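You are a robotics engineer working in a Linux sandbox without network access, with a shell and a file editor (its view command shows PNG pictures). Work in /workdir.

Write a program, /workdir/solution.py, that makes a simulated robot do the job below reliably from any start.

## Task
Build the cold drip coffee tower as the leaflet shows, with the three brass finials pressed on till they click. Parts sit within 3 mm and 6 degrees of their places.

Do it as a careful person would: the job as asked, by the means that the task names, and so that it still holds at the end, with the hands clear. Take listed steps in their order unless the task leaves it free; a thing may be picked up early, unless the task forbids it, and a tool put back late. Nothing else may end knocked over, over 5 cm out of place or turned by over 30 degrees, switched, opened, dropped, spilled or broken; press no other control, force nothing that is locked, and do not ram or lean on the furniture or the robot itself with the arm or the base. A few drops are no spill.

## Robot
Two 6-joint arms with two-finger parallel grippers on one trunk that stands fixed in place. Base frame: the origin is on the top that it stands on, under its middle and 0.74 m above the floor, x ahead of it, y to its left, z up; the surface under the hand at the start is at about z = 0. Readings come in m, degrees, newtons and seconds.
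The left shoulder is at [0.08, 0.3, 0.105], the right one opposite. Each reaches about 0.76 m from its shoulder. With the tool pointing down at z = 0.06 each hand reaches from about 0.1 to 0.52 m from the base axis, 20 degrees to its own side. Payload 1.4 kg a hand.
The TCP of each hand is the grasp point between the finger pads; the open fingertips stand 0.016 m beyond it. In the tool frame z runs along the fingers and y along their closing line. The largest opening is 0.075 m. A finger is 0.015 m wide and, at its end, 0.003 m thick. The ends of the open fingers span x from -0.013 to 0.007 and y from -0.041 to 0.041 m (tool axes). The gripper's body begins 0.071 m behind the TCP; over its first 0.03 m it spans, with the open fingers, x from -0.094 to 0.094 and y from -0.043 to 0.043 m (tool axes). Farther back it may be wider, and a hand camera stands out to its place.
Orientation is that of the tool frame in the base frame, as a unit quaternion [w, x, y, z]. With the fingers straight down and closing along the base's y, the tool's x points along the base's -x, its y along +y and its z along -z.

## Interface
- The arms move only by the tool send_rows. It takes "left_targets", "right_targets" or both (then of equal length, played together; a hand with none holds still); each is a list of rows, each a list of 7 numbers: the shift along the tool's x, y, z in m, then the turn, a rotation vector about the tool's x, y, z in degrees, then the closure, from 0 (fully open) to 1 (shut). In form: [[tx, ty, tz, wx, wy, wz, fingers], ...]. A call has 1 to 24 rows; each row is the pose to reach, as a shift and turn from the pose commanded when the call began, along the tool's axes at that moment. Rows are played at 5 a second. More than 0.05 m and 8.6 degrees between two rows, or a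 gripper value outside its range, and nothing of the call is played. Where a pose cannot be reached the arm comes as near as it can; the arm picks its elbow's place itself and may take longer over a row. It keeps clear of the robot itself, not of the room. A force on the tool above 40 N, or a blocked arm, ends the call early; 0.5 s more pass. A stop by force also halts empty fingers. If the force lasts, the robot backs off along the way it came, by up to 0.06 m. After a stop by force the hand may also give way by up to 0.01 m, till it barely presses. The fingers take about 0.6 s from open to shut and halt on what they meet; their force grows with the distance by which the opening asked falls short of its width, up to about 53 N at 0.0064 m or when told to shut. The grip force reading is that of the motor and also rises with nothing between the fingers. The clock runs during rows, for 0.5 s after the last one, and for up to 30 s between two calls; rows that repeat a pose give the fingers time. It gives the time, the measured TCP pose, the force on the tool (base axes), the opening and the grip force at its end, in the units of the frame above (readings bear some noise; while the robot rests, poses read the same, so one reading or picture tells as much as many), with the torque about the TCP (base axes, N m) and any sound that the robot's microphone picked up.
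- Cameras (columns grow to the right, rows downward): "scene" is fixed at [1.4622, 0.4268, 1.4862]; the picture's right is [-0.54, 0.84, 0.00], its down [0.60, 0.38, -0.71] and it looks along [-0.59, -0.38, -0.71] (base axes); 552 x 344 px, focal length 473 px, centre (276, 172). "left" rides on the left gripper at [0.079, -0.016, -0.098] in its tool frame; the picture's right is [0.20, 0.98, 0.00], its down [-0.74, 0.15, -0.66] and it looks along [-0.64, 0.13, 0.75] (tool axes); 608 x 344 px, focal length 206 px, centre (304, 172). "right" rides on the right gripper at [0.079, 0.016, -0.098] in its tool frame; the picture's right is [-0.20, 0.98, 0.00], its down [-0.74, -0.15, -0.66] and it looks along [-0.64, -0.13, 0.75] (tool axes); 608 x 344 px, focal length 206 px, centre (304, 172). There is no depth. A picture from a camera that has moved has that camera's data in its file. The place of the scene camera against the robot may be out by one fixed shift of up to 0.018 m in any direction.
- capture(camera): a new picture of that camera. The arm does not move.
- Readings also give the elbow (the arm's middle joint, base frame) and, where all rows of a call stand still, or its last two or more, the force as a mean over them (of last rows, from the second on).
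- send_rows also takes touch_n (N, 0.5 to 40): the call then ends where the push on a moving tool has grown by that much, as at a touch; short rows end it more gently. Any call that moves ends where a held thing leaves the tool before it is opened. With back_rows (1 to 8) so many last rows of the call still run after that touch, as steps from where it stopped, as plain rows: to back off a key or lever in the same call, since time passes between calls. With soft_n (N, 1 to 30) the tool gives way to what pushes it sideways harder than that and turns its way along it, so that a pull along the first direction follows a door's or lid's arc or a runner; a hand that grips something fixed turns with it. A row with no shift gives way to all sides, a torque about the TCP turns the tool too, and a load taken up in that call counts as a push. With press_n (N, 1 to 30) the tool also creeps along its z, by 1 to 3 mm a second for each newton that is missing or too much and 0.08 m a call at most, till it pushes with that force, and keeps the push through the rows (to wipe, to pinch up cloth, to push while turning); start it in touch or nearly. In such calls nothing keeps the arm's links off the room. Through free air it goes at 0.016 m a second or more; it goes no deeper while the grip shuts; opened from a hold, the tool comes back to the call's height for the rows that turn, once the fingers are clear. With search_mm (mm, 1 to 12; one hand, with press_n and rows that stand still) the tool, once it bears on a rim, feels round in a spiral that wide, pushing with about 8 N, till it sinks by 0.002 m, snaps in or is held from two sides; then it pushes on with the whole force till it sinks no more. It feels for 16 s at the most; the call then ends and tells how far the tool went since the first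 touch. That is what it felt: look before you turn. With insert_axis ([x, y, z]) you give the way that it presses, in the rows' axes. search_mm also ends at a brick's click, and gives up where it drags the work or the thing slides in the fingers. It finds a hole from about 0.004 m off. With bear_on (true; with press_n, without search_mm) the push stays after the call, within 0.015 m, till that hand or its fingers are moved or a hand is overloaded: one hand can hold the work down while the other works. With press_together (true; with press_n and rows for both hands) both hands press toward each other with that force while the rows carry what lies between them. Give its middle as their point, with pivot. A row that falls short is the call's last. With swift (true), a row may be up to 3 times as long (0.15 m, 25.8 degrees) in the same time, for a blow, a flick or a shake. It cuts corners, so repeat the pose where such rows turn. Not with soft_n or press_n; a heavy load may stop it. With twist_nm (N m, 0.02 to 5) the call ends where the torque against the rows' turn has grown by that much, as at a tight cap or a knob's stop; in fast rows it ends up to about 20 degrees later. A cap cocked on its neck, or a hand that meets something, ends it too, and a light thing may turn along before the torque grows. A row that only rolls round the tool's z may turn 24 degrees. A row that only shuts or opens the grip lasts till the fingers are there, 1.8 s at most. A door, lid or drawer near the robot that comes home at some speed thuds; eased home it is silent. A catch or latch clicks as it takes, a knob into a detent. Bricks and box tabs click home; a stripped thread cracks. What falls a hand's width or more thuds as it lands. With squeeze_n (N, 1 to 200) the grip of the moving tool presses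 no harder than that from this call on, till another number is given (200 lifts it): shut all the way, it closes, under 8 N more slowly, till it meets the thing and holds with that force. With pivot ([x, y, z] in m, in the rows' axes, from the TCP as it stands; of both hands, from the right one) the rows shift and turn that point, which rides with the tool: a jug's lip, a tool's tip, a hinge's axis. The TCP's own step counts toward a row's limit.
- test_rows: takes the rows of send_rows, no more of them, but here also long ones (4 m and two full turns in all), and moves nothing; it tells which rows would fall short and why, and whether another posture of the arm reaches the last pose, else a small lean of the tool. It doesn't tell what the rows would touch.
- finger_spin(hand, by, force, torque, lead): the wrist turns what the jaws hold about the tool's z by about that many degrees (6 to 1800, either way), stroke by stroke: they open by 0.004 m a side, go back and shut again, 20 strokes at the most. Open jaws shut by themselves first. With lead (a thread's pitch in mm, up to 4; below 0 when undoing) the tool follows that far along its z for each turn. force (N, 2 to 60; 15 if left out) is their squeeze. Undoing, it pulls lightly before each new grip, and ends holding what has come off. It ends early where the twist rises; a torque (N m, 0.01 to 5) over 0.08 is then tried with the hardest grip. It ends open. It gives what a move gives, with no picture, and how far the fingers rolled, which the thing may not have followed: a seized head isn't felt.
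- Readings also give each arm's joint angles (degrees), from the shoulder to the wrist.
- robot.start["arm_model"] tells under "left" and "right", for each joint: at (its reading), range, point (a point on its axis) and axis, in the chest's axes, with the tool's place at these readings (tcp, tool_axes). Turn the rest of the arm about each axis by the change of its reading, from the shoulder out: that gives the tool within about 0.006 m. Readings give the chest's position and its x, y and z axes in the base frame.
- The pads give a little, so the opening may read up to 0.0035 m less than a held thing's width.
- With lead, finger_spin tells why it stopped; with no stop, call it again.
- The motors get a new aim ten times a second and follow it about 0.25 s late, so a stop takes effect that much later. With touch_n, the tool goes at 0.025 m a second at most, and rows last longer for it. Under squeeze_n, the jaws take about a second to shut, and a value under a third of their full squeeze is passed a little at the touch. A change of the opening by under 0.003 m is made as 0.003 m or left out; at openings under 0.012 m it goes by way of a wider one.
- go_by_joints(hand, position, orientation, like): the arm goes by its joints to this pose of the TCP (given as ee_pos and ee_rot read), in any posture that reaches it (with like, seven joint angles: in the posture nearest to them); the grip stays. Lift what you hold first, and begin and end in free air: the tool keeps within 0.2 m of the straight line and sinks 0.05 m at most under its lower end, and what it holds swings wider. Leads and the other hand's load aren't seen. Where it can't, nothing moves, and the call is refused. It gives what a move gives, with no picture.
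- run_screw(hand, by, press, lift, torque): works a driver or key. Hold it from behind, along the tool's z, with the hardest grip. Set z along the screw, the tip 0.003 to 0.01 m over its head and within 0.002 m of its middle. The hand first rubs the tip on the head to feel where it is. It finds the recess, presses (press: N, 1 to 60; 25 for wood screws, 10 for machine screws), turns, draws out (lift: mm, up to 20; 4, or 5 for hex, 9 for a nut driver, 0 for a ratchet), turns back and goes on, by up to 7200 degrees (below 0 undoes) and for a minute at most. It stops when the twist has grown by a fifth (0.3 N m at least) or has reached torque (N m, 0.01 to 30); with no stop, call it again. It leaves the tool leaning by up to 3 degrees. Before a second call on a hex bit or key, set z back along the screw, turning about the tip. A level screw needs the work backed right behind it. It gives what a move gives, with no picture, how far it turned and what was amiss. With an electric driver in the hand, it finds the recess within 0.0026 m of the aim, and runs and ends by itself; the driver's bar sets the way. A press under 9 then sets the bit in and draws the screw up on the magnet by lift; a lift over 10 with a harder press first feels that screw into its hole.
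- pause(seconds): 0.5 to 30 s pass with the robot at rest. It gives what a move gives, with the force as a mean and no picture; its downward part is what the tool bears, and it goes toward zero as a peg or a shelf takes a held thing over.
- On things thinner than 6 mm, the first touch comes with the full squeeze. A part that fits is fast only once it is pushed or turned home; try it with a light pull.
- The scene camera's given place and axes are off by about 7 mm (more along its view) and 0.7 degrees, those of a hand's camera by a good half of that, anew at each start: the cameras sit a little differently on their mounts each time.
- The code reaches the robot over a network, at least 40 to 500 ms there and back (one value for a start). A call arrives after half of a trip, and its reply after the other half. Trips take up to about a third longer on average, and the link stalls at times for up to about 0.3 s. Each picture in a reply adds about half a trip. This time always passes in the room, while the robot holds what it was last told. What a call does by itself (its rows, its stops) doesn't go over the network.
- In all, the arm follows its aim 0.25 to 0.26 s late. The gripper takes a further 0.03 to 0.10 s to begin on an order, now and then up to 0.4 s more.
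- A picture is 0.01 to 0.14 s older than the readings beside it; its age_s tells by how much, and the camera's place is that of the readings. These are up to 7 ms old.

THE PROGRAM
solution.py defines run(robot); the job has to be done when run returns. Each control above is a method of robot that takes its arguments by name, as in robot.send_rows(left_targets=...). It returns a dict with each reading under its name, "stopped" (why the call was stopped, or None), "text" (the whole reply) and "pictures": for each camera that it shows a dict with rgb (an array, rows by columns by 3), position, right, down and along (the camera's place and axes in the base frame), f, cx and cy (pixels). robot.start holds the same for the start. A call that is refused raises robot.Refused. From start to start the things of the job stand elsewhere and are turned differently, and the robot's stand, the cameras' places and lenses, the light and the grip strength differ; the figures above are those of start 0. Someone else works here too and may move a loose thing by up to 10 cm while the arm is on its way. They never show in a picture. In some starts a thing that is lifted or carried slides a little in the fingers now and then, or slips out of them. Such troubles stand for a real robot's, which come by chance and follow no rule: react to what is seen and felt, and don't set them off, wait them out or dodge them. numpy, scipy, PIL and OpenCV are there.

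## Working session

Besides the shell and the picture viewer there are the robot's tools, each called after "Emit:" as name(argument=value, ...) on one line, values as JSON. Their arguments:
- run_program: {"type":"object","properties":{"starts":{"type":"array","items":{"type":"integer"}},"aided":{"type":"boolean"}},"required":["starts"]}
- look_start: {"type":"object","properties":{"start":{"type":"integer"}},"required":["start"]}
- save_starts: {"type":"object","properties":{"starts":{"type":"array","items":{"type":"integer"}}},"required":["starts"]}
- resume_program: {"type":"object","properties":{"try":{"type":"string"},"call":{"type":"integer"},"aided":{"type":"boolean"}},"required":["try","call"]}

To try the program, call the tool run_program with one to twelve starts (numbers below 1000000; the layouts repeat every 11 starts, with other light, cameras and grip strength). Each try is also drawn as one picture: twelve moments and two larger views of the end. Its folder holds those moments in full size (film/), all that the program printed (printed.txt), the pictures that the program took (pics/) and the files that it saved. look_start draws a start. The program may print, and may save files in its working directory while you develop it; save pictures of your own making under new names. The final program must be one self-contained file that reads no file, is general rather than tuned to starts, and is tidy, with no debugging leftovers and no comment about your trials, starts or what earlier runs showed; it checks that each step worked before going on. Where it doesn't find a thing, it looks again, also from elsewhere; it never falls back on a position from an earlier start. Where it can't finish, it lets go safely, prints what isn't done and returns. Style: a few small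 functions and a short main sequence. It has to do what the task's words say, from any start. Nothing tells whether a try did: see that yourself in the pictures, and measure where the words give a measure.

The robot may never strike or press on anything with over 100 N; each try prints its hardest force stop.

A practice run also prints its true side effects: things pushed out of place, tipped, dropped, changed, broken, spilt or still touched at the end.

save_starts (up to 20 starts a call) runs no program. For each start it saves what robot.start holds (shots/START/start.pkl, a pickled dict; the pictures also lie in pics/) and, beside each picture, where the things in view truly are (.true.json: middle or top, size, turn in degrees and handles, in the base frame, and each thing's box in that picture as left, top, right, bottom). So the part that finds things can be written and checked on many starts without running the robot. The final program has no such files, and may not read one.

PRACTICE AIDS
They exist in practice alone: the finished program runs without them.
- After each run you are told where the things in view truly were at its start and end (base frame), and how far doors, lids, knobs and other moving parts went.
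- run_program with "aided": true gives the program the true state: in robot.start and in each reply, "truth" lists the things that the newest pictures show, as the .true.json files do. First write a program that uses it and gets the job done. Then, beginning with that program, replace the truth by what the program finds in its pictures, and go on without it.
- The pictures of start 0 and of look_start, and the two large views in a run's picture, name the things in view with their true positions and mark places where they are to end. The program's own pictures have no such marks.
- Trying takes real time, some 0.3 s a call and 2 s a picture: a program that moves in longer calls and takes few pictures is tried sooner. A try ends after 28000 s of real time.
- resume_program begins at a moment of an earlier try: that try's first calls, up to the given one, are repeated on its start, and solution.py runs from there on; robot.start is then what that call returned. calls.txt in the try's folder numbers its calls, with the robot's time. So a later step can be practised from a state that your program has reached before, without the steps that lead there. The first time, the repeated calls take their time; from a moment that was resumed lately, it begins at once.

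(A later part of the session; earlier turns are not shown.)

View /workdir/v/ends77.png

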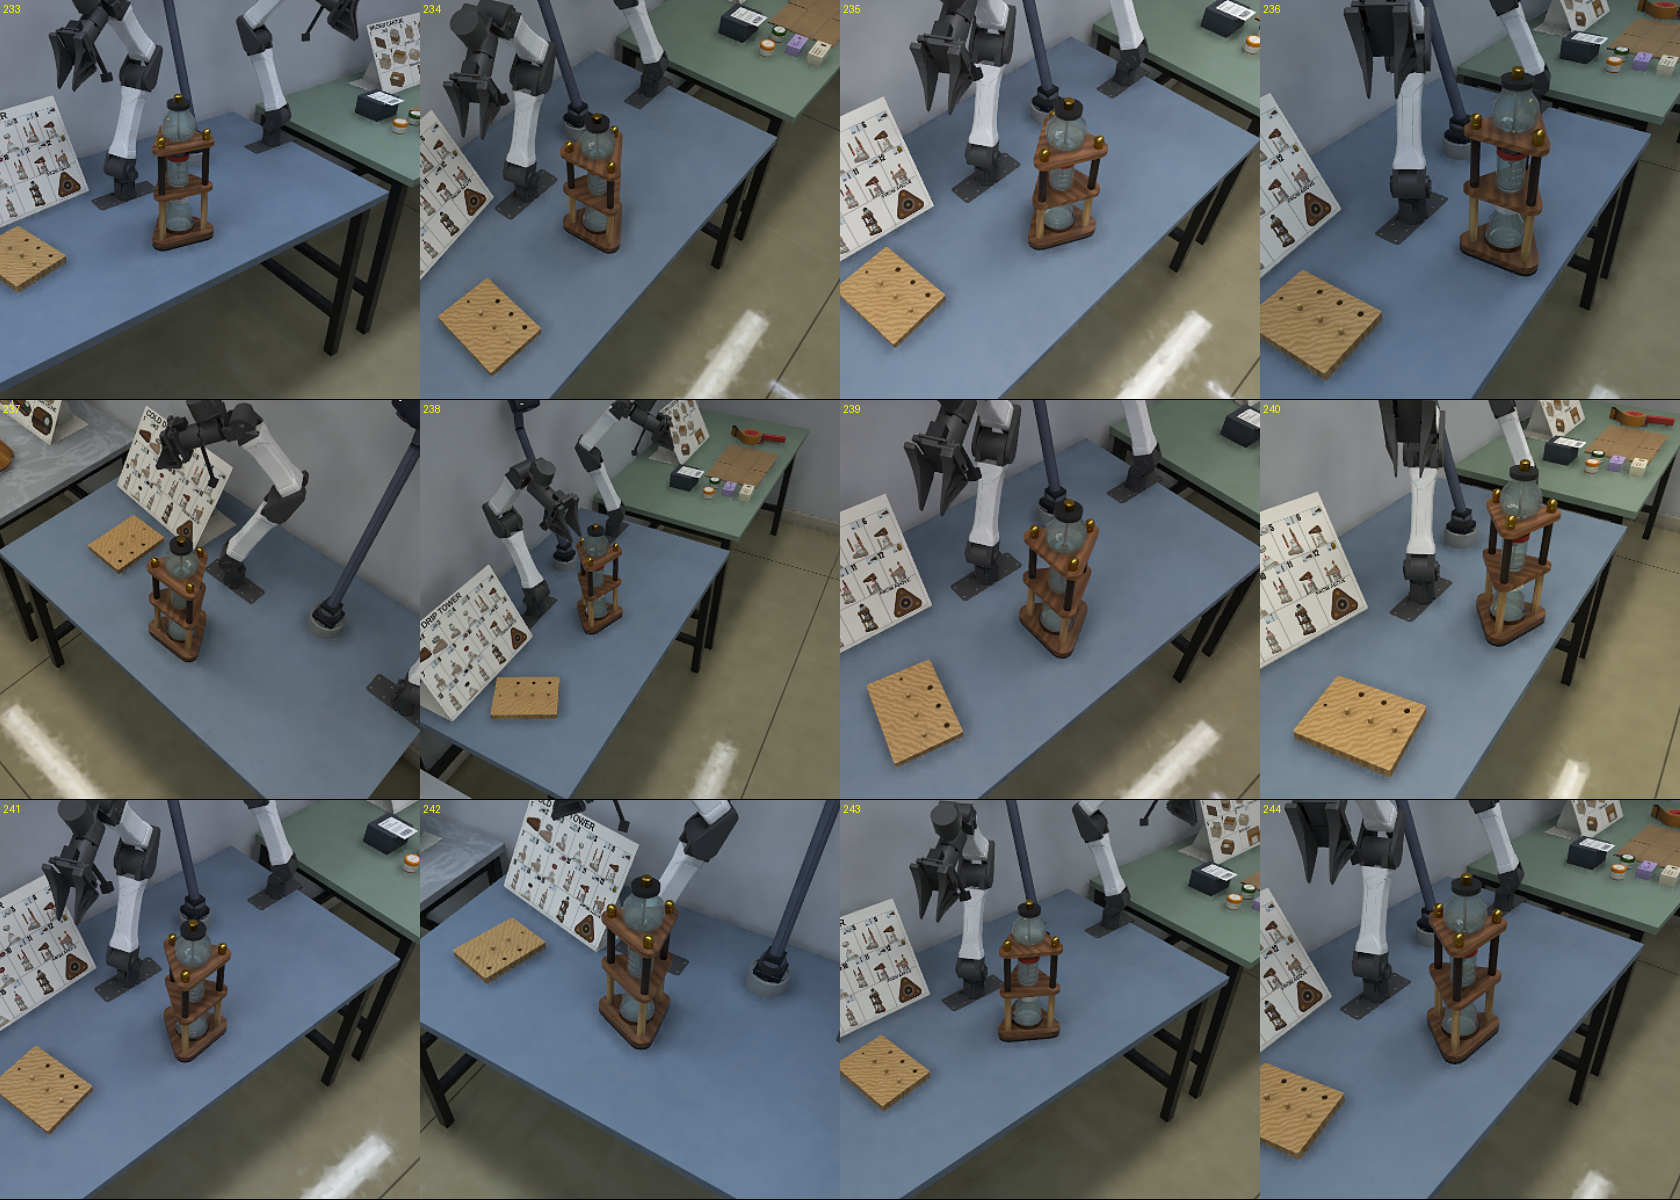

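View /workdir/v/funnels77.png

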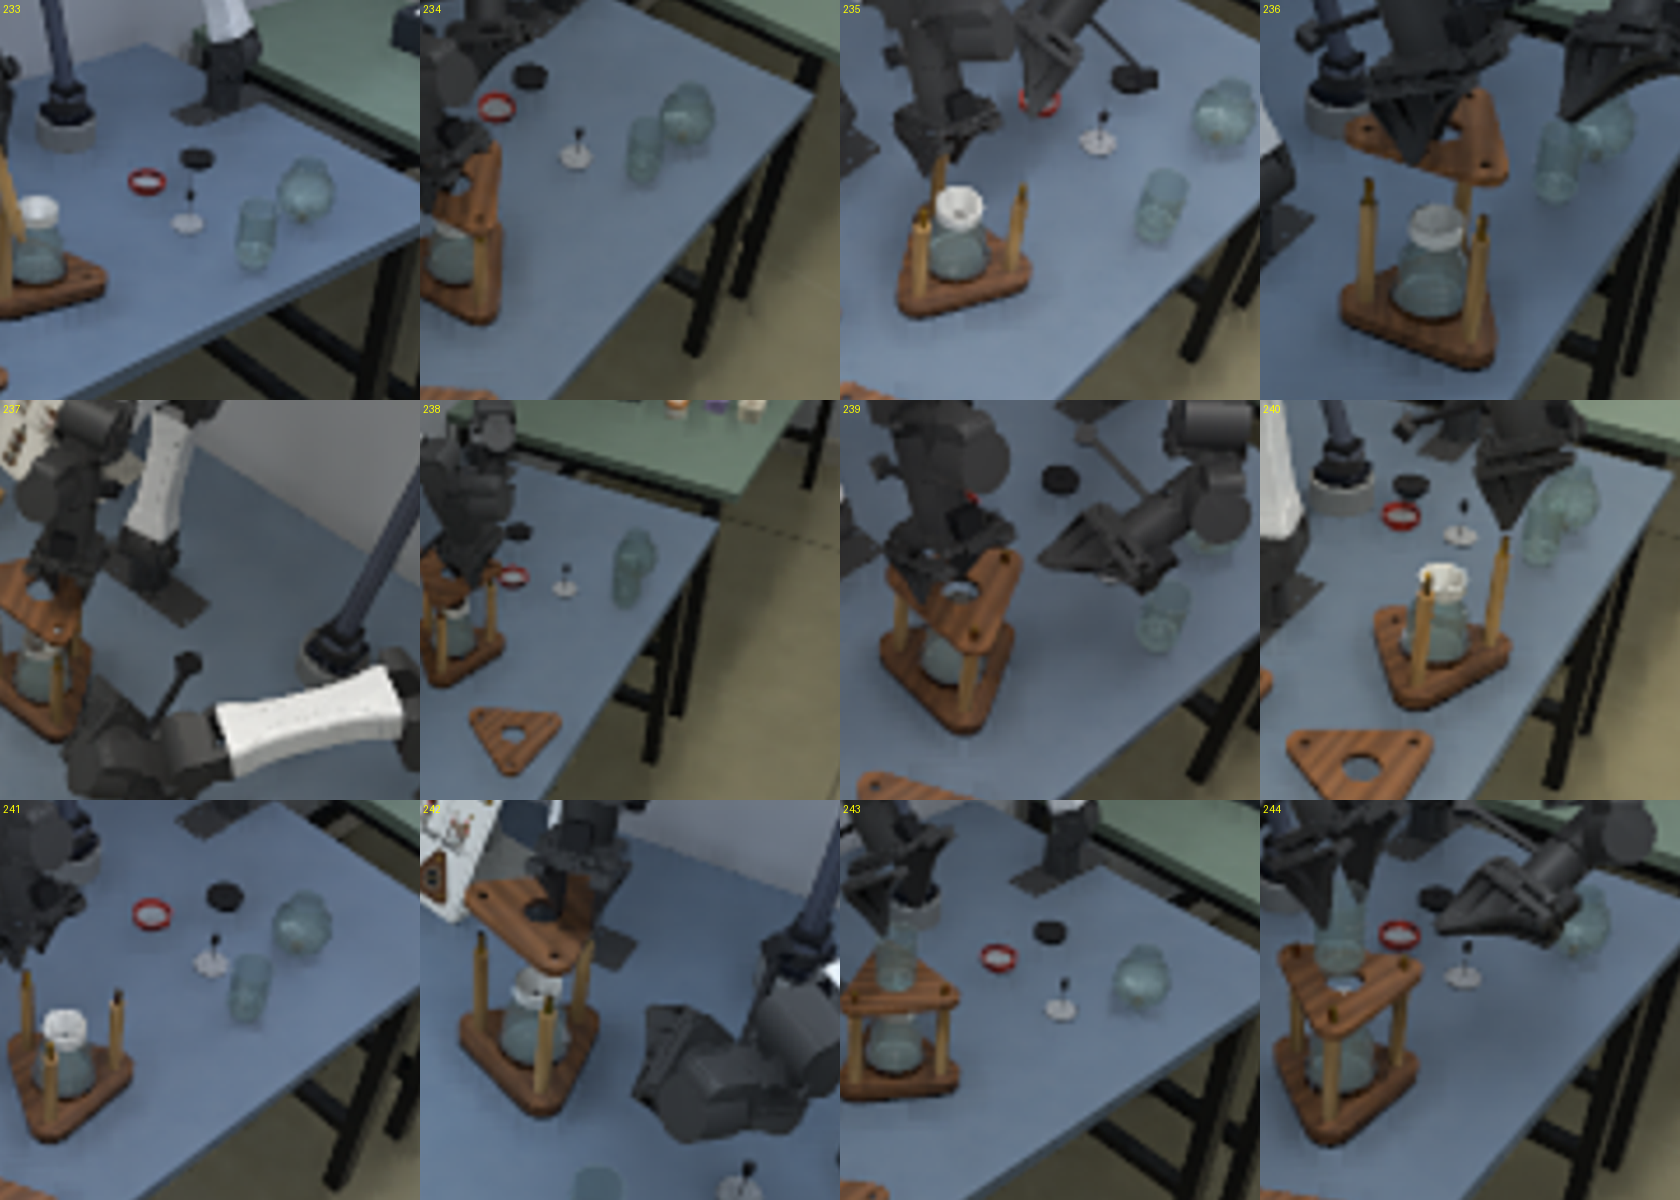

